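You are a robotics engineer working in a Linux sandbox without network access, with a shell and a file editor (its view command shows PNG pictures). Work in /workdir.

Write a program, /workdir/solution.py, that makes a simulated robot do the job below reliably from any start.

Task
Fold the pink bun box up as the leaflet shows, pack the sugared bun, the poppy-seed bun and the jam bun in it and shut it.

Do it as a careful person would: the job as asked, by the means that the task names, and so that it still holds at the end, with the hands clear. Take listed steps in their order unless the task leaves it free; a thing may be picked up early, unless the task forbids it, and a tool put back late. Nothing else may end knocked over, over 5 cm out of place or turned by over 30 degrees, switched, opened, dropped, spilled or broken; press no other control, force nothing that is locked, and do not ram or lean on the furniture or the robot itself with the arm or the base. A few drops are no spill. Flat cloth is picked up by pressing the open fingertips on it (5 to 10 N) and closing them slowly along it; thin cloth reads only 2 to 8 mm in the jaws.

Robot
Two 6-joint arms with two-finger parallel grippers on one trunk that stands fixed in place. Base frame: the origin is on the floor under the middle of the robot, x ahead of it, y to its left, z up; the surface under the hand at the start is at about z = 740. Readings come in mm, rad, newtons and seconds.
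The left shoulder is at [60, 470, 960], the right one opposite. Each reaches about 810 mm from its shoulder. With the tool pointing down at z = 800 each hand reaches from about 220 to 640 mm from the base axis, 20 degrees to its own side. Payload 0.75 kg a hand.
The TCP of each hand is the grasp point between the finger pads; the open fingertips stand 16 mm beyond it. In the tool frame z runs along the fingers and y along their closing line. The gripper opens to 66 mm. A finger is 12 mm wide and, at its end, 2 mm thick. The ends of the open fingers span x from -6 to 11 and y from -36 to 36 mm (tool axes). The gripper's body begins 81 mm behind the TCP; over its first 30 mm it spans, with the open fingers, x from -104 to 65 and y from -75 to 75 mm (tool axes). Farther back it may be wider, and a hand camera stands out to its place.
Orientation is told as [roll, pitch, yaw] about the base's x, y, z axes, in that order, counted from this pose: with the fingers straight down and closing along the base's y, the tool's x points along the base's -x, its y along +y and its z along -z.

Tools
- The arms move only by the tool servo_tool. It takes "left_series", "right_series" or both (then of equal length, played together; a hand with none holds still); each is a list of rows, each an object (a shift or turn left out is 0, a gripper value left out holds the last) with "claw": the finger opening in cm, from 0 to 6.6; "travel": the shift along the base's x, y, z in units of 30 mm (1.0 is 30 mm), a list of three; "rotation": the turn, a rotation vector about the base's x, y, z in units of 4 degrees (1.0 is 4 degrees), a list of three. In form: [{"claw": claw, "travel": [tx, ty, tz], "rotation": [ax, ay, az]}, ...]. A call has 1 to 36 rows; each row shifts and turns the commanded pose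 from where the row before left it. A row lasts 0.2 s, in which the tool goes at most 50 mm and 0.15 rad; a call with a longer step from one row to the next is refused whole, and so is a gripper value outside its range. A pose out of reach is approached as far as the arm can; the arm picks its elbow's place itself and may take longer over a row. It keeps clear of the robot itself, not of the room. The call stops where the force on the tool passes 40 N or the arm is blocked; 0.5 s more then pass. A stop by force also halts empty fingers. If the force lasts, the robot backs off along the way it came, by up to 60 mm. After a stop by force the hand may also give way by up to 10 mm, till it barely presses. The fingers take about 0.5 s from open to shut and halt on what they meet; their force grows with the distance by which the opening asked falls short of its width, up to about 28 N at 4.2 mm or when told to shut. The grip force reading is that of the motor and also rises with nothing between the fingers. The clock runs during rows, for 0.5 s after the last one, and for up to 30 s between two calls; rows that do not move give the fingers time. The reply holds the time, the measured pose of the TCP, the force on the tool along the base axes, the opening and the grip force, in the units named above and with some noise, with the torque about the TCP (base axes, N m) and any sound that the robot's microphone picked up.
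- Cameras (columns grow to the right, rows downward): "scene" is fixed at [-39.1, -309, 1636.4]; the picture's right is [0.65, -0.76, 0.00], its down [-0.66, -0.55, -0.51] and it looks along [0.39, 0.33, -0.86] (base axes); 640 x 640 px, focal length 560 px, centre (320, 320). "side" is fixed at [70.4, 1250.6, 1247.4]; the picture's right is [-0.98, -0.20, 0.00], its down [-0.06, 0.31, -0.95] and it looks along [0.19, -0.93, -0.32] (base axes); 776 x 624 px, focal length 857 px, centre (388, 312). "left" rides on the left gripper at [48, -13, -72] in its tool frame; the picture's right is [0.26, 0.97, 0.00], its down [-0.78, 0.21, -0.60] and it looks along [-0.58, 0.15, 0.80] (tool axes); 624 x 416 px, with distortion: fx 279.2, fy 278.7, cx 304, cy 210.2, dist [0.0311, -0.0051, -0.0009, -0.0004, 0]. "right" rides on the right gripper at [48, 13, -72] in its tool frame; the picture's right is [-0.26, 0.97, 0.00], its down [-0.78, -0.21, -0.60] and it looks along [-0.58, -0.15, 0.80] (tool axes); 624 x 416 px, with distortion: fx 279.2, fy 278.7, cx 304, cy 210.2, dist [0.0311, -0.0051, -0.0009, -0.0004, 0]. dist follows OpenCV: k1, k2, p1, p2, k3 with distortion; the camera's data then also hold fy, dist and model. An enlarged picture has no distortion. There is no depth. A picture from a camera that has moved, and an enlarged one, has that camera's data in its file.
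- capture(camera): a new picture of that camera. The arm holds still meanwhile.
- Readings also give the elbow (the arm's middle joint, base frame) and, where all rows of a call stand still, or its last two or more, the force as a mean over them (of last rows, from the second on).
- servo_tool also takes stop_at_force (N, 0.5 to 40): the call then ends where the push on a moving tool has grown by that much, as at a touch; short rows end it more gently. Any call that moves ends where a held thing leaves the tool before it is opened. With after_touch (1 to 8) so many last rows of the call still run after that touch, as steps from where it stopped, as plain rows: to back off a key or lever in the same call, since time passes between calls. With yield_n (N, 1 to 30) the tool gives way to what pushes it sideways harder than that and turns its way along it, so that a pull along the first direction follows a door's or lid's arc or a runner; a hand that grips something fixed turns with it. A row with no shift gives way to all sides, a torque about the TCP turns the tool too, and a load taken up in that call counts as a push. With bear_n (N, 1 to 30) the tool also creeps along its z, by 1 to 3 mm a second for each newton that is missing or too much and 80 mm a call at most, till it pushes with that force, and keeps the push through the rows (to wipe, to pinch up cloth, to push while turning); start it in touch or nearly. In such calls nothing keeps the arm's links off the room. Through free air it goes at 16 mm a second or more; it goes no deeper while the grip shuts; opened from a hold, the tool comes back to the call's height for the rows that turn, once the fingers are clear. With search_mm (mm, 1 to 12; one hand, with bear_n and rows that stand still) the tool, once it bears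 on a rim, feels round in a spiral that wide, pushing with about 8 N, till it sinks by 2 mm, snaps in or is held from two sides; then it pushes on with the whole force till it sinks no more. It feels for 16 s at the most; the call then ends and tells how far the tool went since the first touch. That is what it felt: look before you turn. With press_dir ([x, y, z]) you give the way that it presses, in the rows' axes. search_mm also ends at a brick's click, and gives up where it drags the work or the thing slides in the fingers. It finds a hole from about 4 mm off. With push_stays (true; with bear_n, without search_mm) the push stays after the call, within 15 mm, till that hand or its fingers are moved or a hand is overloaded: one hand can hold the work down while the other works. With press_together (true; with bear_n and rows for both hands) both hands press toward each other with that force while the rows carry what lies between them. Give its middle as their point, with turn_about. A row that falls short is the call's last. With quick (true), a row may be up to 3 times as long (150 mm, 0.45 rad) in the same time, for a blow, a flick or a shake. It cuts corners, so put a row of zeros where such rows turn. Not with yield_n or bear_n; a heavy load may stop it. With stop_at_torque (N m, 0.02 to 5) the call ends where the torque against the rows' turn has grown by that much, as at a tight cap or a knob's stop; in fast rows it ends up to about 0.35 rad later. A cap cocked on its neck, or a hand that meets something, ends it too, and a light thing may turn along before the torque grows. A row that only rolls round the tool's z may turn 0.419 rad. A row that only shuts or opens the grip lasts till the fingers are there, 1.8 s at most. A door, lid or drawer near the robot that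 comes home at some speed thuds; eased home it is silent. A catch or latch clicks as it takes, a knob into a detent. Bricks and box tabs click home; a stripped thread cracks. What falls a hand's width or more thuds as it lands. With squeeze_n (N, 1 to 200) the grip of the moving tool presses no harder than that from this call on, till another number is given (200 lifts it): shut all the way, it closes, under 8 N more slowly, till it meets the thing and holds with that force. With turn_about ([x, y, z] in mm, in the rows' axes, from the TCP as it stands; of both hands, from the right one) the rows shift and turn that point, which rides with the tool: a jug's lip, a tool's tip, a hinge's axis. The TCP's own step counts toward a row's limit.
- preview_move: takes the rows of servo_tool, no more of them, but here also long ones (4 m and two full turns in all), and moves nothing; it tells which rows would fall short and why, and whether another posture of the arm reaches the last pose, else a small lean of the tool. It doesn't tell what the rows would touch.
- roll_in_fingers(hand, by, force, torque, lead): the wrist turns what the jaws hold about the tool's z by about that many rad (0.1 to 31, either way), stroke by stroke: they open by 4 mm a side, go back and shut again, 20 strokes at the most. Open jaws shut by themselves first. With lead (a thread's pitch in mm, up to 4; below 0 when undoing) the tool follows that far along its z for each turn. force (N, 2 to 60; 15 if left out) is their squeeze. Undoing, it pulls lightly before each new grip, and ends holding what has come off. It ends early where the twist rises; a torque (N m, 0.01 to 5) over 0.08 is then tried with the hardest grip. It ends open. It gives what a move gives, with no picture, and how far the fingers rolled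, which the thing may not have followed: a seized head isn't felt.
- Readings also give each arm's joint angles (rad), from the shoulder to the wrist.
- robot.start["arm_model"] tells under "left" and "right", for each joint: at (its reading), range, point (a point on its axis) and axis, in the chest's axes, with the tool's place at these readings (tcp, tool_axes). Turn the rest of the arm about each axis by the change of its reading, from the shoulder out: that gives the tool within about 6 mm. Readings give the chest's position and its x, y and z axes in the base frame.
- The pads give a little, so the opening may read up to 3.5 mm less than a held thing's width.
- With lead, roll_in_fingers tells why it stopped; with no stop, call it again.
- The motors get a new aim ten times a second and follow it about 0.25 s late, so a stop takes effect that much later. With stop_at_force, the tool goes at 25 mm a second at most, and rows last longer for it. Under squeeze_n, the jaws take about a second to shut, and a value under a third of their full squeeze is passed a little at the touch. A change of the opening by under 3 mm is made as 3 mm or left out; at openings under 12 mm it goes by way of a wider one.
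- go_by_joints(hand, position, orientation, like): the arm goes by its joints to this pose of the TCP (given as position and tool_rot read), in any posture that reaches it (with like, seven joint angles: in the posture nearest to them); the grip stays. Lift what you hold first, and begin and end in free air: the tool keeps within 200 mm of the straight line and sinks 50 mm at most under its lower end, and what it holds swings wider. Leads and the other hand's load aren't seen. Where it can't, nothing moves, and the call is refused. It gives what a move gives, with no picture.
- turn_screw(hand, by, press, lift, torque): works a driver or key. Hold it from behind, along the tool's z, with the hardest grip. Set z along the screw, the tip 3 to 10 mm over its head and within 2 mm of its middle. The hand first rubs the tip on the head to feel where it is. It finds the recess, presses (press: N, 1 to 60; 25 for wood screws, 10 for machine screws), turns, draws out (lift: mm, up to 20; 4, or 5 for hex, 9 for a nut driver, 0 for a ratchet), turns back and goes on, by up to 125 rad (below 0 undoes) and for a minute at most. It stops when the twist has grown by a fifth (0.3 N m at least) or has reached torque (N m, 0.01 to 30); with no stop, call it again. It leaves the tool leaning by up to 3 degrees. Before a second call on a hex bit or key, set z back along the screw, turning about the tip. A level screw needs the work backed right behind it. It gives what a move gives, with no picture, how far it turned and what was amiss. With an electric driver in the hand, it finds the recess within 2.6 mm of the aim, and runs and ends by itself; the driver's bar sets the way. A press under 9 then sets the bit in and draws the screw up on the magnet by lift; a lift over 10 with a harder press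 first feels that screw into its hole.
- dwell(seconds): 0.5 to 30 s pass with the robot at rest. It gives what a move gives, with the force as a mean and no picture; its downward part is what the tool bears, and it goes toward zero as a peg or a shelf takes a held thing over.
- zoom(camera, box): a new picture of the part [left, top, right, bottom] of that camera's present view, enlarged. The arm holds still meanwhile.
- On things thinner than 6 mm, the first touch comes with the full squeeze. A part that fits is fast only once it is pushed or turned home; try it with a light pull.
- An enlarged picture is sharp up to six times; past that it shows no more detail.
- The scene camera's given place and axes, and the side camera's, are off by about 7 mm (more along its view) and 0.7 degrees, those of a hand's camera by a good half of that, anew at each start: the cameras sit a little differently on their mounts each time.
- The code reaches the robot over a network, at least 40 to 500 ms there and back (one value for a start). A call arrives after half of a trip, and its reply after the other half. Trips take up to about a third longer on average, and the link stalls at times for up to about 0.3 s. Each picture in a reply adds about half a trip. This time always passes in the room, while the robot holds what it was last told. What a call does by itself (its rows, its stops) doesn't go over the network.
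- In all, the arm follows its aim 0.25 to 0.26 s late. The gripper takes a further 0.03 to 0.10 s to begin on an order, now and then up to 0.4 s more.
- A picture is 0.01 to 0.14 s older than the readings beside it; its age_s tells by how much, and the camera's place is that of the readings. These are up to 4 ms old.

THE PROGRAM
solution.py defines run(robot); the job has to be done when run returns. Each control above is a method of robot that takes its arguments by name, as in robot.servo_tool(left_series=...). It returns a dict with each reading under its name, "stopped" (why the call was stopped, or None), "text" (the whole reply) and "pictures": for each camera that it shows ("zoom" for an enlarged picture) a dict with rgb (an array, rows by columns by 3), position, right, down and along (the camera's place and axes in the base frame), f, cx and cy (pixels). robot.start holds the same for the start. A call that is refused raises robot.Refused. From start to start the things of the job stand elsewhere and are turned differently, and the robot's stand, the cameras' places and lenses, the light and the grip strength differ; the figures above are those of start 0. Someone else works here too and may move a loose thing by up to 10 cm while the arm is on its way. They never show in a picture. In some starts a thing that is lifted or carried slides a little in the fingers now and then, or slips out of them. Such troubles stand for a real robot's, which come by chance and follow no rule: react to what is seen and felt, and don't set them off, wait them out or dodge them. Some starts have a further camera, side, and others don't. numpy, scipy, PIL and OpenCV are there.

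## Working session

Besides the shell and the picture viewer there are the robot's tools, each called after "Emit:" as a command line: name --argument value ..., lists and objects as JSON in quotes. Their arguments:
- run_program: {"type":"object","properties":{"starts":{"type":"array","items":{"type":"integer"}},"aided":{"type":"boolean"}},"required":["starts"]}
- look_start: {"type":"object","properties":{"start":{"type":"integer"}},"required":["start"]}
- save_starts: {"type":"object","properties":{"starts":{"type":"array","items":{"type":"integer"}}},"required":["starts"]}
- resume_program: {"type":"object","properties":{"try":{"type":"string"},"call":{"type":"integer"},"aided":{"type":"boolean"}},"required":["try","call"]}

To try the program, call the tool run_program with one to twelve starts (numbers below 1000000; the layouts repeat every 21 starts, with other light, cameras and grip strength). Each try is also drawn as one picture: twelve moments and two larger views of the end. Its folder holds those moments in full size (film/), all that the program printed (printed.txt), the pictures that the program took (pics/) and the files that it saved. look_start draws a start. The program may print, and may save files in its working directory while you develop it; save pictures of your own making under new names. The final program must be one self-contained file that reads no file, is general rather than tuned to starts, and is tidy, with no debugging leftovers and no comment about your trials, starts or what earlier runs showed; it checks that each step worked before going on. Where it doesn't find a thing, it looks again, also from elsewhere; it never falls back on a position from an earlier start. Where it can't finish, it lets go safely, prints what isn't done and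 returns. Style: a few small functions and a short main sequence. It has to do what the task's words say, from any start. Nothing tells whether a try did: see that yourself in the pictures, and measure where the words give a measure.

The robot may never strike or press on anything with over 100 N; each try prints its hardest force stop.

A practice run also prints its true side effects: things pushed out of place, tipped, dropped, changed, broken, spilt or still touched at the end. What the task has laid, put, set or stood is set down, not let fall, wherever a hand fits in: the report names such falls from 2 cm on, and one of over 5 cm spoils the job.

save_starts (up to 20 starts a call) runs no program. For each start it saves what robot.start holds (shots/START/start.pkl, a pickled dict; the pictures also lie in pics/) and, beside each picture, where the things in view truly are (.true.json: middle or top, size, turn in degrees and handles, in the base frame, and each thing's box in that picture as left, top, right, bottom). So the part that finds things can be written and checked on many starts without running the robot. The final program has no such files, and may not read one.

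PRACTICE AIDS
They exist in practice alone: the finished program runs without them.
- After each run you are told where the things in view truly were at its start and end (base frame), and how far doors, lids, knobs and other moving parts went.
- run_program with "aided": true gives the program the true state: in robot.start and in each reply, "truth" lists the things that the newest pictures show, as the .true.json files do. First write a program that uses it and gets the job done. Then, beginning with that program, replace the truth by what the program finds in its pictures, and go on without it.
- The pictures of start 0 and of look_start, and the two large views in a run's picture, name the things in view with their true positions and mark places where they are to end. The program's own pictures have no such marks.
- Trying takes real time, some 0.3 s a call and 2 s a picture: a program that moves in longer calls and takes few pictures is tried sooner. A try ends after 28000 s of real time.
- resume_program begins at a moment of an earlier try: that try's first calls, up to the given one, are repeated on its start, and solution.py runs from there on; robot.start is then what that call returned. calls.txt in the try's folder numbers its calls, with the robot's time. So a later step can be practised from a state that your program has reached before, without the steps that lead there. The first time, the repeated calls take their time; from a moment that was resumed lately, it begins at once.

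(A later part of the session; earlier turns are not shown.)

```bash
cd /workdir && ls && ls dev && wc -l dev/*.py && cat dev/core.py
```

```text
__pycache__
dev
last.sh
mk.sh
mont.py
pics
runs
shots
solution.py
start0
cal.pkl
core.py
d1.py
d2.py
dbg.py
e1.py
e10.py
e2.py
e3.py
e4.py
e5.py
e6.py
e7.py
e8.py
e9.py
eye.py
geo.py
kin0.py
lib0.py
off.py
ops.py
rig.py
s1.py
s2.py
s3.py
s4.py
s5.py
s6.py
t1.py
t2.py
t3.py
t4.py
t5.py
t6.py
t7.py
vis0.py
x0.py
   285 dev/core.py
    21 dev/d1.py
     8 dev/d2.py
    98 dev/dbg.py
     9 dev/e1.py
    29 dev/e10.py
    18 dev/e2.py
    22 dev/e3.py
    29 dev/e4.py
    32 dev/e5.py
    29 dev/e6.py
    12 dev/e7.py
    40 dev/e8.py
    20 dev/e9.py
   324 dev/eye.py
    71 dev/geo.py
    16 dev/kin0.py
    97 dev/lib0.py
     3 dev/off.py
   158 dev/ops.py
   118 dev/rig.py
    17 dev/s1.py
    21 dev/s2.py
    29 dev/s3.py
    12 dev/s4.py
    26 dev/s5.py
    37 dev/s6.py
    18 dev/t1.py
    21 dev/t2.py
    27 dev/t3.py
    45 dev/t4.py
    17 dev/t5.py
    16 dev/t6.py
    26 dev/t7.py
    72 dev/vis0.py
   104 dev/x0.py
  1927 total
import cv2
import numpy as np
from scipy.ndimage import map_coordinates
from scipy.optimize import least_squares
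from scipy.spatial.transform import Rotation

# Lengths are in mm, forces in N; angles are in degrees except for joints and rotation vectors.

TABLE = 740.0
UP = np.array([0.0, 0.0, 1.0])
DOWNWARD = np.diag([-1.0, 1.0, -1.0])


class Trouble(Exception):
    """A step cannot be done or did not work."""


def vec(*values):
    return np.array(values, float)


def unit(v):
    return v / (np.linalg.norm(v, axis=-1, keepdims=True) + 1e-12)


def rotation(v):
    return cv2.Rodrigues(np.asarray(v, float))[0]


def rotvec(R):
    return Rotation.from_matrix(R).as_rotvec()


def about(axis, degrees):
    return rotation(axis * np.radians(degrees))


def sind(degrees):
    return np.sin(np.radians(degrees))


def cosd(degrees):
    return np.cos(np.radians(degrees))


def between(a, b, degrees):
    """The direction that lies so many degrees from a toward b, the two being square to each other."""
    return a * cosd(degrees) + b * sind(degrees)


def aim(fingers, bulk):
    """The tool's axes for fingers that point one way, with the hand's bulky side toward another."""
    z = unit(fingers)
    x = unit(z * (bulk @ z) - bulk)
    return np.array([x, np.cross(z, x), z]).T


# ---------------------------------------------------------------- arms

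LINKS = np.array([[0, 0, 0], [59.55, 0, 299.7], [0, 0, 200], [0, 0, 100], [0, 0, 104.7], [0, 0, 95]])
JOINT_LOW = vec(-3.0, -1.78, 0.1, -3.0, -1.8, -3.0)
JOINT_HIGH = vec(3.0, 1.2, 3.05, 3.0, 2.15, 3.0)
RELAXED = vec(0, 0, 1.5, 0, 1.5, 0)
STIFFNESS = vec(65, 280, 250, 50, 75, 25)
TIP_X, TIP_Z = 3.8, 15.0


class Pose:
    """Where the point between the fingertips is to be, with the opening and the push to exert."""

    def __init__(self, tip, R, claw=None, push=(0, 0, 0)):
        self.tip, self.R, self.claw, self.push = np.array(tip, float), R, claw, np.array(push, float)

    def moved(self, shift=(0, 0, 0), claw=None, push=(0, 0, 0)):
        return Pose(self.tip + shift, self.R, self.claw if claw is None else claw, push)

    def drawn_back(self, distance):
        return self.moved(-self.R[:, 2] * distance)

    def toward(self, other, part):
        R = rotation(rotvec(other.R @ self.R.T) * part) @ self.R
        return Pose(self.tip + (other.tip - self.tip) * part, R, self.claw + (other.claw - self.claw) * part,
                    self.push + (other.push - self.push) * part)


class Arm:
    """Kinematics of one arm, the errors of its readings, and the give of its joints."""

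    def __init__(self, name, reply):
        self.name, self.side = name, 1 if name == 'left' else -1
        self.shoulder = vec(60, 470 * self.side, 960.2)
        self.axes = np.array([[0, 0, -1], [0, 1, 0], [0, 1, 0], [0, 0, -1], [0, 1, 0], [0, 0, -1]], float)
        self.axes[:, 2] *= self.side
        self.error = np.zeros((3, 6))
        self.bias = np.zeros(6)
        self.read(reply)
        self.aim = self.forward(self.q + self.sag(self.q))[:2]
        self.goal = self.pose()

    def read(self, reply):
        R = Rotation.from_euler('xyz', reply[self.name + '_tool_rot']).as_matrix() @ DOWNWARD
        self.reading = np.array(reply[self.name + '_position']), R
        joints = np.delete(reply[self.name + '_joint angles'], 2)
        p, Q, J = self.forward(joints)[:3]
        miss = np.r_[(self.reading[0] - p) / 1000, rotvec(R @ Q.T) * 0.1]
        J = J * vec(1, 1, 1, 0.1, 0.1, 0.1)[:, None]
        self.q = joints + np.linalg.solve(J.T @ J + 0.01 * np.eye(6), J.T @ miss)
        self.width = reply[self.name + '_width']
        self.force = np.array(reply.get(self.name + '_mean force', reply[self.name + '_wrist_force']))

    def forward(self, q):
        p, R, points, axes = self.shoulder, np.eye(3), [], []
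        for axis, angle, link in zip(self.axes, q, LINKS):
            points.append(p)
            axes.append(R @ axis)
            R = R @ rotation(axis * angle)
            p = p + R @ link
        points, axes = np.array(points), np.array(axes)
        return p, R, np.vstack([np.cross(axes, p - points).T / 1000, axes.T]), points

    def inverse(self, p, R, near):
        wrist = p - R[:, 2] * (LINKS[4, 2] + LINKS[5, 2]) - self.shoulder
        far, upper, fore = np.linalg.norm(wrist), np.linalg.norm(LINKS[1]), LINKS[2, 2] + LINKS[3, 2]
        if not 100 < far < upper + fore - 1:
            raise Trouble(f'a pose is out of the {self.name} arm\'s reach')
        heading, slope = np.arctan2(wrist[1], wrist[0]), np.arctan2(np.hypot(*wrist[:2]), wrist[2])
        lift = slope - np.arccos((upper ** 2 + far ** 2 - fore ** 2) / (2 * upper * far))
        lift -= np.arctan2(LINKS[1, 0], LINKS[1, 2])
        dip = slope + np.arccos((fore ** 2 + far ** 2 - upper ** 2) / (2 * fore * far))
        M = (rotation([0, 0, heading]) @ rotation([0, dip, 0])).T @ R
        a, b, c = np.arctan2(M[1, 2], M[0, 2]), np.arccos(np.clip(M[2, 2], -1, 1)), np.arctan2(M[2, 1], -M[2, 0])
        options = np.array([[heading, lift, dip - lift, a, b, c], [heading, lift, dip - lift, a + np.pi, -b, c + np.pi]])
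        options[:, [0, 3, 5]] *= -self.side
        options = near + (options - near + np.pi) % (2 * np.pi) - np.pi
        return options[np.argmin(np.abs(options - near).sum(1))]

    def weight(self, q):
        """Torque of the links' weight about each joint, in N m."""
        p, R, J, points = self.forward(q)
        centres = [(points[1] + points[2]) / 2, (points[2] + points[4]) / 2, points[4] * 0.45 + p * 0.55 - R[:, 0] * 12]
        torque = np.zeros(6)
        for centre, newtons, last in zip(centres, (7.8, 7.8, 8.8), (2, 3, 6)):
            torque[:last] += (np.cross(centre - points, -UP) * J[3:].T).sum(1)[:last] * newtons / 1000
        return torque

    def sag(self, q):
        return self.bias - self.weight(q) * vec(0, 2.1, 3.0, 8, 10, 0) / 1000

    def friction(self, q):
        return (vec(3.5, 3.5, 3.5, 3, 2.5, 5) + np.abs(self.weight(q)) * vec(0, 1.25, 1.6, 0, 0, 0)) / 1000

    def correction(self, q, error=None):
        """Shift and turn from the tool's pose as read to its true one."""
        error = self.error if error is None else error
        p, _, J, _ = self.forward(q)
        twist = J @ error[0] + np.r_[error[1, 3:] + np.cross(error[1, :3], p - self.shoulder) / 1000, error[1, :3]]
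        return twist[:3], rotation(twist[3:] / 1000)

    def pose(self):
        shift, turn = self.correction(self.q)
        R = turn @ self.reading[1]
        return Pose(self.reading[0] + shift + R @ vec(TIP_X, 0, TIP_Z), R, self.width)

    def joints_for(self, pose, near):
        tcp = pose.tip - pose.R @ vec(TIP_X, 0, TIP_Z)
        q = near
        for _ in range(2):
            shift, turn = self.correction(q)
            q = self.inverse(tcp - shift, turn.T @ pose.R, near)
        if (q < JOINT_LOW).any() or (q > JOINT_HIGH).any():
            raise Trouble(f'a pose is beyond the {self.name} arm\'s joints')
        return q

    def reaches(self, poses, spare=8):
        """Whether the arm can follow the poses, with a little to spare."""
        q = RELAXED
        try:
            for pose in poses:
                q = self.joints_for(pose.moved(unit(pose.tip - self.shoulder) * spare), q)
        except Trouble:
            return False
        return True

    def rows(self, poses):
        """Servo rows through the poses, led ahead by what friction, weight and the push take away."""
        rows, q, lead = [], self.q, np.zeros(6)
        for pose in poses + [poses[-1], None]:
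            if pose is None:
                pose, lead = poses[-1], lead * 0
            ahead = self.joints_for(pose, q)
            lead = np.where(np.abs(ahead - q) > 4e-4, np.sign(ahead - q), lead)
            q = ahead
            load = self.forward(q)[2][:3].T @ pose.push / STIFFNESS
            p, R = self.forward(q + lead * self.friction(q) + self.sag(q) + load)[:2]
            rows.append((p, R, pose.claw))
        self.goal, self.goal_q = poses[-1], q
        return rows


class Hands:
    """Moves both arms along paths of poses."""

    def __init__(self, robot):
        self.robot = robot
        self.arms = {name: Arm(name, robot.start) for name in ('left', 'right')}
        self.heard = ''

    def take(self, reply):
        for arm in self.arms.values():
            arm.read(reply)
        self.heard += ' '.join(line for line in reply['text'].lower().split('\n') if 'click' in line)
        return reply

    def place(self, name, pose):
        """Go by the joints, which also makes the commanded pose known."""
        arm = self.arms[name]
        q = arm.joints_for(pose, RELAXED)
        p, R = arm.forward(q + arm.sag(q))[:2]
        angles = Rotation.from_matrix(R @ DOWNWARD).as_euler('xyz')
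        self.take(self.robot.go_by_joints(hand=name, position=p.tolist(), orientation=angles.tolist(),
                                          like=np.insert(q, 2, 0).tolist()))
        arm.aim, arm.goal = (p, R), pose.moved(claw=arm.goal.claw)

    def sample(self, paths, step, turn):
        """Cut paths with equally many poses into steps that both hands take together."""
        last = {name: self.arms[name].goal for name in paths}
        steps = {name: [] for name in paths}
        for i in range(max(map(len, paths.values()))):
            ahead = {name: path[min(i, len(path) - 1)] for name, path in paths.items()}
            count = 1
            for name, pose in ahead.items():
                pose = ahead[name] = pose.moved(claw=last[name].claw if pose.claw is None else None, push=pose.push)
                count = max(count, np.linalg.norm(pose.tip - last[name].tip) / step,
                            np.degrees(np.linalg.norm(rotvec(pose.R @ last[name].R.T))) / turn,
                            abs(pose.claw - last[name].claw) / 22, np.linalg.norm(pose.push - last[name].push) / 5)
            count = int(np.ceil(count - 1e-6))
            for name, pose in ahead.items():
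                steps[name] += [last[name].toward(pose, (k + 1) / count) for k in range(count)]
            last = ahead
        return steps

    def move(self, paths, step=25, turn=6, **options):
        """Follow the paths, given by hand as a pose or a list of poses. Tells why it was stopped, if it was."""
        paths = {name: path if isinstance(path, list) else [path] for name, path in paths.items()}
        aims = {name: self.arms[name].rows(poses) for name, poses in self.sample(paths, step, turn).items()}
        series = {name + '_series': [] for name in aims}
        for row in zip(*aims.values()):
            shifts = [(p - self.arms[name].aim[0], rotvec(R @ self.arms[name].aim[1].T))
                      for name, (p, R, _) in zip(aims, row)]
            parts = int(max(max(np.linalg.norm(d) / 49, np.linalg.norm(w) / 0.147) for d, w in shifts)) + 1
            for name, (p, R, claw), (d, w) in zip(aims, row, shifts):
                series[name + '_series'] += [{'travel': (d / 30 / parts).tolist(), 'claw': float(np.clip(claw / 10, 0, 6.6)),
                                              'rotation': (np.degrees(w) / 4 / parts).tolist()}] * parts
                self.arms[name].aim = p, R
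        for i in range(0, len(next(iter(series.values()))), 36):
            reply = self.take(self.robot.servo_tool(**{key: rows[i:i + 36] for key, rows in series.items()}, **options))
            if 'out of reach' in reply['text']:
                raise Trouble('an arm cannot go where it has to')
            if reply['stopped']:
                for name in aims:
                    arm = self.arms[name]
                    arm.aim, arm.goal = arm.forward(arm.q + arm.sag(arm.q))[:2], arm.pose().moved(claw=arm.goal.claw)
                return reply['stopped']
        return None

    def grip(self, name, claw, squeeze=200):
        self.take(self.robot.servo_tool(**{name + '_series': [{'claw': claw / 10}]}, squeeze_n=squeeze))
        self.arms[name].goal.claw = claw

    def wait(self, seconds):
        self.take(self.robot.dwell(seconds=seconds))

    def settle(self, paths, within=1.0, **options):
        """Move through free air, then creep up on the last poses until the readings agree."""
        stopped = self.move(paths, **options)
        for _ in range(4):
            off = {name: self.arms[name].goal for name in paths
                   if np.linalg.norm(self.arms[name].pose().tip - self.arms[name].goal.tip) > within}
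            if stopped or not off:
                break
            for name in off:
                arm = self.arms[name]
                arm.bias += np.clip(arm.goal_q - arm.q, -0.01, 0.01) * 0.35
            stopped = self.move(off)
        return stopped
```

```bash
cd /workdir && cat dev/eye.py
```

```text
# ---------------------------------------------------------------- the box

# The blank's own frame: u runs from the front wall to the lid, v to the left.
# Each panel: parent, a point of its crease, the way it extends from there, and its outline (for v >= 0).
MIDDLE_PANELS = {
    'base': (None, (0, 0), (1, 0), [(53.5, 0), (53.5, 105.7), (-53.5, 105.7), (-53.5, 0)]),
    'front': ('base', (-53.5, 0), (-1, 0), [(-53.5, 0), (-53.5, 103.5), (-114.7, 103.5), (-114.7, 10.6), (-111, 9.9),
                                            (-107.3, 7.5), (-104.9, 4), (-104.1, 0)]),
    'back': ('base', (53.5, 0), (1, 0), [(115.4, 0), (115.4, 103.5), (53.5, 103.5), (53.5, 0)]),
    'lid': ('back', (115.4, 0), (1, 0), [(220, 0), (220, 98), (115.4, 98), (115.4, 0)]),
    'tuck': ('lid', (220, 0), (1, 0), [(276, 0), (276, 73), (274.4, 80.5), (269.5, 87), (262.5, 91.3), (255, 93),
                                       (220, 93), (220, 0)]),
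}
SIDE_PANELS = {
    'wing': ('lid', 98, [(215, 98), (195.5, 150.6), (162.3, 150.6), (149, 142.6), (137.5, 133.5), (128.2, 123.5),
                         (121.8, 113.5), (118.9, 106), (117, 98)]),
    'back ear': ('back', 103.5, [(113.4, 103.5), (112, 126.5), (97.5, 151.8), (61, 151.8), (55.3, 148.5), (55.3, 103.5)]),
    'front ear': ('front', 103.5, [(-55.3, 103.5), (-55.3, 148.5), (-61, 151.8), (-97.5, 151.8), (-112, 126.5),
                                   (-113.4, 103.5)]),
    'outer': ('base', 105.7, [(53.8, 105.7), (53.8, 167.8), (-53.8, 167.8), (-53.8, 105.7)]),
    'top': ('outer', 167.8, [(51, 167.8), (51, 172.9), (-51, 172.9), (-51, 167.8)]),
    'inner': ('top', 172.9, [(50.8, 172.9), (48, 231), (38, 231), (36.5, 232.8), (20, 232.8), (18, 231), (-18, 231),
                             (-20, 232.8), (-36.5, 232.8), (-38, 231), (-48, 231), (-50.8, 172.9)]),
}
SIDES = {'left': 1, 'right': -1}
CARD = 1.8


def panel_table():
    panels = {name: (parent, vec(*at, 0), vec(*out, 0), np.array(half + [(u, -v) for u, v in half[-2:0:-1]], float))
              for name, (parent, at, out, half) in MIDDLE_PANELS.items()}
    for side, s in SIDES.items():
        for name, (parent, v, outline) in SIDE_PANELS.items():
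            parent = parent if parent in MIDDLE_PANELS else f'{side} {parent}'
            panels[f'{side} {name}'] = parent, vec(0, v * s, 0), vec(0, s, 0), (np.array(outline) * [1, s])[::s]
    return panels


PANELS = panel_table()
NAMES = list(PANELS)
CREASES = NAMES[1:]


def outline_samples(spacing=4.0):
    """Points along all panels' outlines: their panel, place and outward direction."""
    samples = []
    for index, (_, _, _, outline) in enumerate(PANELS.values()):
        for a, b in zip(outline, np.roll(outline, -1, 0)):
            count = max(1, int(np.linalg.norm(b - a) / spacing))
            out = unit(vec(b[1] - a[1], a[0] - b[0], 0))
            samples += [(index, np.r_[a + (b - a) * (k + 0.5) / count, 0], out) for k in range(count)]
    return [np.array(column) for column in zip(*samples)]


def panel_masks():
    masks = np.zeros((len(PANELS), 600, 600), np.uint8)
    for mask, (_, _, _, outline) in zip(masks, PANELS.values()):
        cv2.fillPoly(mask, [np.round((outline + 300) * 8).astype(np.int32)], 1, shift=3)
    return masks.astype(bool)


EDGE_PANEL, EDGE_POINT, EDGE_OUT = outline_samples()
MASKS = panel_masks()


class Box:
    """The box at a place (x, y, heading) with its creases folded by the given angles."""

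    def __init__(self, place, angles):
        self.place, self.angles = np.array(place, float), dict(angles)
        self.R, self.origin = about(UP, place[2]), vec(place[0], place[1], TABLE)
        self.u, self.v = self.R[:, 0], self.R[:, 1]
        frames = {'base': (self.R, self.origin + UP * CARD / 2)}
        for name in CREASES:
            parent, at, out, _ = PANELS[name]
            turn, (R, p) = rotation(vec(out[1], -out[0], 0) * np.radians(self.angles[name])), frames[parent]
            frames[name] = R @ turn, p + R @ (at - turn @ at)
        self.turns, self.shifts = (np.array(column) for column in zip(*frames.values()))

    def at(self, u, v, height=0.0):
        return self.origin + self.R @ vec(u, v, height)

    def on(self, panel, u, v, off=0.0):
        index = NAMES.index(panel)
        return self.shifts[index] + self.turns[index] @ vec(u, v, off)

    def folded(self, angles):
        return Box(self.place, {**self.angles, **angles})

    def points(self, panels, flat):
        return np.einsum('nij,nj->ni', self.turns[panels], flat) + self.shifts[panels]

    def hits(self, eye, rays):
        """The nearest panel that each ray meets, or -1."""
        eyes, rays = np.einsum('kji,kj->ki', self.turns, eye - self.shifts), rays @ self.turns
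        far = -eyes[:, None, 2] / np.where(np.abs(rays[..., 2]) > 1e-9, rays[..., 2], 1e-9)
        cell = np.clip(eyes[:, None, :2] + rays[..., :2] * far[..., None] + 300.5, 0, 599).astype(int)
        far = np.where(MASKS[np.arange(len(PANELS))[:, None], cell[..., 1], cell[..., 0]] & (far > 0), far, np.inf)
        return np.where(np.isfinite(far.min(0)), far.argmin(0), -1)


# ---------------------------------------------------------------- seeing

class Picture:
    """A picture with its lens, the camera's place as told, and maps of what is pink and what is the robot."""

    def __init__(self, data, camera, arm=None):
        self.camera, self.rgb = camera, data['rgb']
        self.f, self.centre = vec(data['f'], data.get('fy', data['f'])), vec(data['cx'], data['cy'])
        self.dist = np.array(data.get('dist', [0] * 5), float)
        U, _, V = np.linalg.svd(np.array([data['right'], data['down'], data['along']]).T)
        self.told = np.array(data['position'], float), U @ V
        self.q, self.reading = (arm.q, arm.reading) if arm else (None, None)
        self.colour = cv2.GaussianBlur(self.rgb.astype(np.float32), (0, 0), 0.7)
        self.grey = self.colour.mean(2)
        self.pink = (self.colour[..., 0] - self.colour[..., 1]) / (self.grey + 15)
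        dark = ((self.grey < 58) & (self.pink < 0.2)).astype(np.uint8)
        self.dark = cv2.dilate(cv2.morphologyEx(dark, cv2.MORPH_OPEN, np.ones((4, 4))), np.ones((3, 3)))

    def project(self, points, view):
        d = (points - view[0]) @ view[1]
        x, y = np.moveaxis(d[..., :2] / np.maximum(d[..., 2:], 10), -1, 0)
        k1, k2, p1, p2, _ = self.dist
        r = np.minimum(x * x + y * y, 3)
        gain = 1 + k1 * r + k2 * r * r
        return self.centre + self.f * np.stack([x * gain + 2 * p1 * x * y + p2 * (r + 2 * x * x),
                                                y * gain + p1 * (r + 2 * y * y) + 2 * p2 * x * y], -1)

    def rays(self, pixels, view):
        K = np.array([[self.f[0], 0, self.centre[0]], [0, self.f[1], self.centre[1]], [0, 0, 1]])
        flat = cv2.undistortPoints(np.asarray(pixels, float).reshape(-1, 1, 2), K, self.dist)[:, 0]
        return unit(np.c_[flat, np.ones(len(flat))] @ view[1].T)

    def across(self, points, along, outward, view):
        """Where edge points show, and the outward normals of their edges in the picture."""
        pixels = self.project(points, view)
        normals = unit(self.project(points + along, view) - pixels)[:, ::-1] * [1, -1]
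        return pixels, normals * np.sign(((self.project(points + outward, view) - pixels) * normals).sum(1))[:, None]

    def steps(self, image, pixels, normals, span):
        """How much the image falls at each half pixel along the normals, and where the robot is in the way."""
        offsets = np.arange(-span - 3, span + 3.01, 0.5)
        where = np.moveaxis((pixels[:, None] + normals[:, None] * offsets[:, None])[..., ::-1], -1, 0)
        kernel = -np.exp(-(np.arange(-6, 7) / 3) ** 2 / 2) * np.arange(-6, 7)
        fall = cv2.filter2D(map_coordinates(image, where, order=1, mode='nearest'), -1, kernel[None] / kernel[:6].sum())
        hidden = cv2.dilate(map_coordinates(self.dark, where, order=0, cval=1), np.ones((1, 13)))
        return offsets[6:-6], fall[:, 6:-6], hidden[:, 6:-6] > 0


def strongest(offsets, strength):
    """The offset and height of each row's peak, the nearer ones preferred."""
    best = np.clip(np.argmax(strength * (1 - 0.5 * (offsets / offsets[-1]) ** 2), 1), 1, len(offsets) - 2)
    a, b, c = (strength[np.arange(len(best)), best + k] for k in (-1, 0, 1))
    return offsets[best] + 0.25 * np.clip((a - c) / np.minimum(a - 2 * b + c, -1e-6), -2, 2), b


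def finger_edges(width):
    """Points on the edges of the two fingers in the tool's frame, with directions along and out of them."""
    edges = []
    for s in (1, -1):
        inner, outer = vec(-1.07, s * width / 2, 16), vec(8.7, s * (width / 2 + 2.3), 16)
        edges += [(inner + vec(k, 0, 0), vec(1, 0, 0), vec(0, -s, 1)) for k in np.linspace(1.5, 8.3, 5)]
        for start, along, out in ((inner, vec(-0.359, s * 0.098, -1), vec(-1, -s, 0)),
                                  (outer, vec(0.201, s * 0.43, -1), vec(1, s * 0.3, 0))):
            edges += [(start + along * k, along, out) for k in np.linspace(2, 30, 10)]
    return [np.array(column) for column in zip(*edges)]


# One estimate holds the errors of both arms and the scene camera, the present picture's own error, and the box.
ERRORS = {'left': slice(0, 18), 'right': slice(18, 36), 'scene': slice(36, 42)}
SHAKE, PLACE, FOLDS = slice(42, 48), slice(48, 51), slice(51, 67)
ARM_DOUBT = [25] * 6 + [8, 8, 8, 4, 4, 4] + [5, 5, 5, 4, 4, 4]


class Eyes:
    """Keeps the estimate up to date from the edges seen in pictures."""

    def __init__(self, hands):
        self.hands, self.robot = hands, hands.robot
        self.x = np.zeros(67)
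        self.P = np.diag(vec(*ARM_DOUBT, *ARM_DOUBT, 12, 12, 12, 8, 8, 12, *[1] * 6, 10, 10, 3, *[0.3] * 16) ** 2)

    @property
    def box(self):
        return self.box_of(self.x)

    @staticmethod
    def box_of(x):
        return Box(x[PLACE], zip(CREASES, x[FOLDS]))

    def forget(self, part, doubt, value=None):
        self.P[part, :] = self.P[:, part] = 0
        index = np.arange(len(self.x))[part]
        self.P[index, index] = np.square(doubt)
        if value is not None:
            self.x[part] = value

    def expect(self, crease, angle, doubt):
        self.forget(FOLDS.start + CREASES.index(crease), doubt, angle)

    def loosen(self, shift, turn):
        self.P[PLACE, PLACE] += np.diag(vec(shift, shift, turn) ** 2)

    def shoot(self, camera):
        return Picture(self.robot.capture(camera=camera)['pictures'][camera], camera, self.hands.arms.get(camera))

    def view(self, picture, x=None, mount_only=False):
        """The true place and axes of the picture's camera."""
        x = self.x if x is None else x
        error, (p, R) = x[ERRORS[picture.camera]].reshape(-1, 6), picture.told
        own = error[-1] + (0 if mount_only else x[SHAKE])
        p, R = p + R @ own[3:], R @ rotation(own[:3] / 1000)
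        if picture.q is None or mount_only:
            return p, R
        shift, turn = self.hands.arms[picture.camera].correction(picture.q, error)
        return picture.reading[0] + shift + turn @ (p - picture.reading[0]), turn @ R

    def fit(self, match, free, spans):
        """Bring the estimate into line with matched edges. Gives it, its covariance and the remaining misses."""
        x, free = self.x.copy(), np.concatenate([np.arange(len(self.x))[part] for part in free])
        for span in spans:
            misses = match(x, span)
            miss, J = misses(x), []
            for i in free:
                J.append((misses(x + 0.1 * (np.arange(len(x)) == i)) - miss) / 0.1)
            J, noise = np.array(J).T, 0.6 + span / 4
            target, step = J @ (x - self.x)[free] - miss, (x - self.x)[free]
            for _ in range(6):
                weight = 1 / (noise ** 2 + (target - J @ step) ** 2 * 2) / 2
                H = J.T @ (J * weight[:, None])
                gain = self.P[:, free] @ np.linalg.inv(np.eye(len(free)) + H @ self.P[np.ix_(free, free)])
                x = self.x + gain @ (J.T @ (weight * target))
                step = (x - self.x)[free]
        P = self.P - gain @ H @ self.P[free]
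        return x, (P + P.T) / 2, target - J @ step

    def adopt(self, x, P):
        self.x, self.P = x, P
        for name, arm in self.hands.arms.items():
            arm.error = x[ERRORS[name]].reshape(3, 6)

    def find_fingers(self, picture, width):
        """The outline of the fingers tells how the camera sits on the hand."""
        p, R = picture.reading
        points, along, out = (column @ R.T for column in finger_edges(width))

        def match(x, span):
            pixels, normals = picture.across(points + p, along, out, self.view(picture, x, True))
            offsets, fall, _ = picture.steps(np.minimum(picture.grey, 150), pixels, normals, span)
            found, height = strongest(offsets, -fall)
            seen, targets = height > 8, pixels + normals * found[:, None]
            return lambda y: ((picture.project(points + p, self.view(picture, y, True)) - targets) * normals).sum(1)[seen]

        mount = ERRORS[picture.camera].stop
        x, P, miss = self.fit(match, [slice(mount - 6, mount)], (30, 20, 10, 5, 3, 3))
        if (np.abs(miss) < 1).sum() < 30:
            return False
        self.adopt(x, P)
        return True

    def outline(self, picture, x):
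        """The box's edge points that stand against the background, on whichever face lies outermost."""
        box, view = self.box_of(x), self.view(picture, x)
        turns = box.turns[EDGE_PANEL]
        points, out = box.points(EDGE_PANEL, EDGE_POINT), np.einsum('nij,nj->ni', turns, EDGE_OUT)
        pixels, normals = picture.across(points, np.cross(turns[..., 2], out), out, view)
        face = np.sign(((picture.project(points + turns[..., 2], view) - pixels) * normals).sum(1))
        keep = np.flatnonzero(((pixels > 0) & (pixels < picture.grey.shape[::-1])).all(1) & ((points - view[0]) @ view[1][:, 2] > 30))
        if len(keep):
            margin = (1.5 + 1.5 * picture.f[0] / np.linalg.norm(points - view[0], axis=1))[keep, None] * normals[keep]
            inside, beyond = (box.hits(view[0], picture.rays(pixels[keep] + k * margin, view)) for k in (-1, 1))
            keep = keep[(inside == EDGE_PANEL[keep]) & (beyond < 0)]
        flat = EDGE_POINT[keep] + face[keep, None] * UP * CARD / 2
        return EDGE_PANEL[keep], flat, picture.project(box.points(EDGE_PANEL[keep], flat), view), normals[keep]

    def track(self, picture, spans=(24, 16, 10, 6, 3, 3)):
        """Fit the box's outline. Tells whether enough of it was found where it should be."""
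        self.forget(SHAKE, vec(1.5, 1.5, 1.5, 0.4, 0.4, 0.4), 0)
        self.shown = 0

        def match(x, span):
            panels, flat, pixels, normals = self.outline(picture, x)
            if not len(panels):
                return lambda y: np.zeros(1)
            offsets, fall, hidden = picture.steps(picture.pink, pixels, normals, span)
            found, height = strongest(offsets, fall * ~hidden)
            free = ~hidden[:, len(offsets) // 2]
            seen, self.shown = free & (height > 0.08), free.sum()
            panels, flat, targets, normals = panels[seen], flat[seen], (pixels + normals * found[:, None])[seen], normals[seen]
            return lambda y: ((picture.project(self.box_of(y).points(panels, flat), self.view(picture, y)) - targets) * normals).sum(1)

        x, P, miss = self.fit(match, [ERRORS[picture.camera], SHAKE, PLACE, FOLDS], spans)
        self.good = (np.abs(miss) < 1.5).sum()
        if self.good < max(30, 0.6 * self.shown):
            return False
        self.adopt(x, P)
        return True

    def search(self, pictures, reach, turn):
        """Try the box, folded as it is, at all places within reach of the estimate, and keep the best."""
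        box, probes = self.box, []
        for picture in pictures:
            view = self.view(picture)
            points = np.vstack([box.points(EDGE_PANEL, EDGE_POINT + EDGE_OUT * k)[::7] for k in (-14, 14)])
            points = points[points[:, 2] > TABLE - 2]
            pink = np.where(picture.dark, 0, np.where(picture.pink > 0.13, 1, -1))
            expected = np.where(box.hits(view[0], points - view[0]) >= 0, 1, -1)
            probes.append((picture, view, (points - box.origin) @ box.R, expected, np.pad(pink, 1)))
        best = box.place
        for reach, step, turn, notch in ((reach, 16, turn, 8), (16, 4, 8, 2)):
            shifts = np.mgrid[-reach:reach + 1:step, -reach:reach + 1:step, 0:1].reshape(3, -1).T + vec(*best[:2], TABLE)
            scores = {}
            for heading in best[2] + np.arange(-turn, turn + 1, notch):
                score = 0
                for picture, view, points, expected, pink in probes:
                    pixels = picture.project(shifts[:, None] + points @ about(UP, heading).T, view)
                    cell = np.clip(pixels + 1.5, 0, vec(*pink.shape[::-1]) - 1).astype(int)
                    seen = pink[cell[..., 1], cell[..., 0]]
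                    score = score + (seen + 0.5 * np.abs(seen)) @ expected
                scores[(*shifts[score.argmax(), :2], heading)] = score.max()
            best = vec(*max(scores, key=scores.get))
        self.forget(PLACE, vec(12, 12, 4), best)
```

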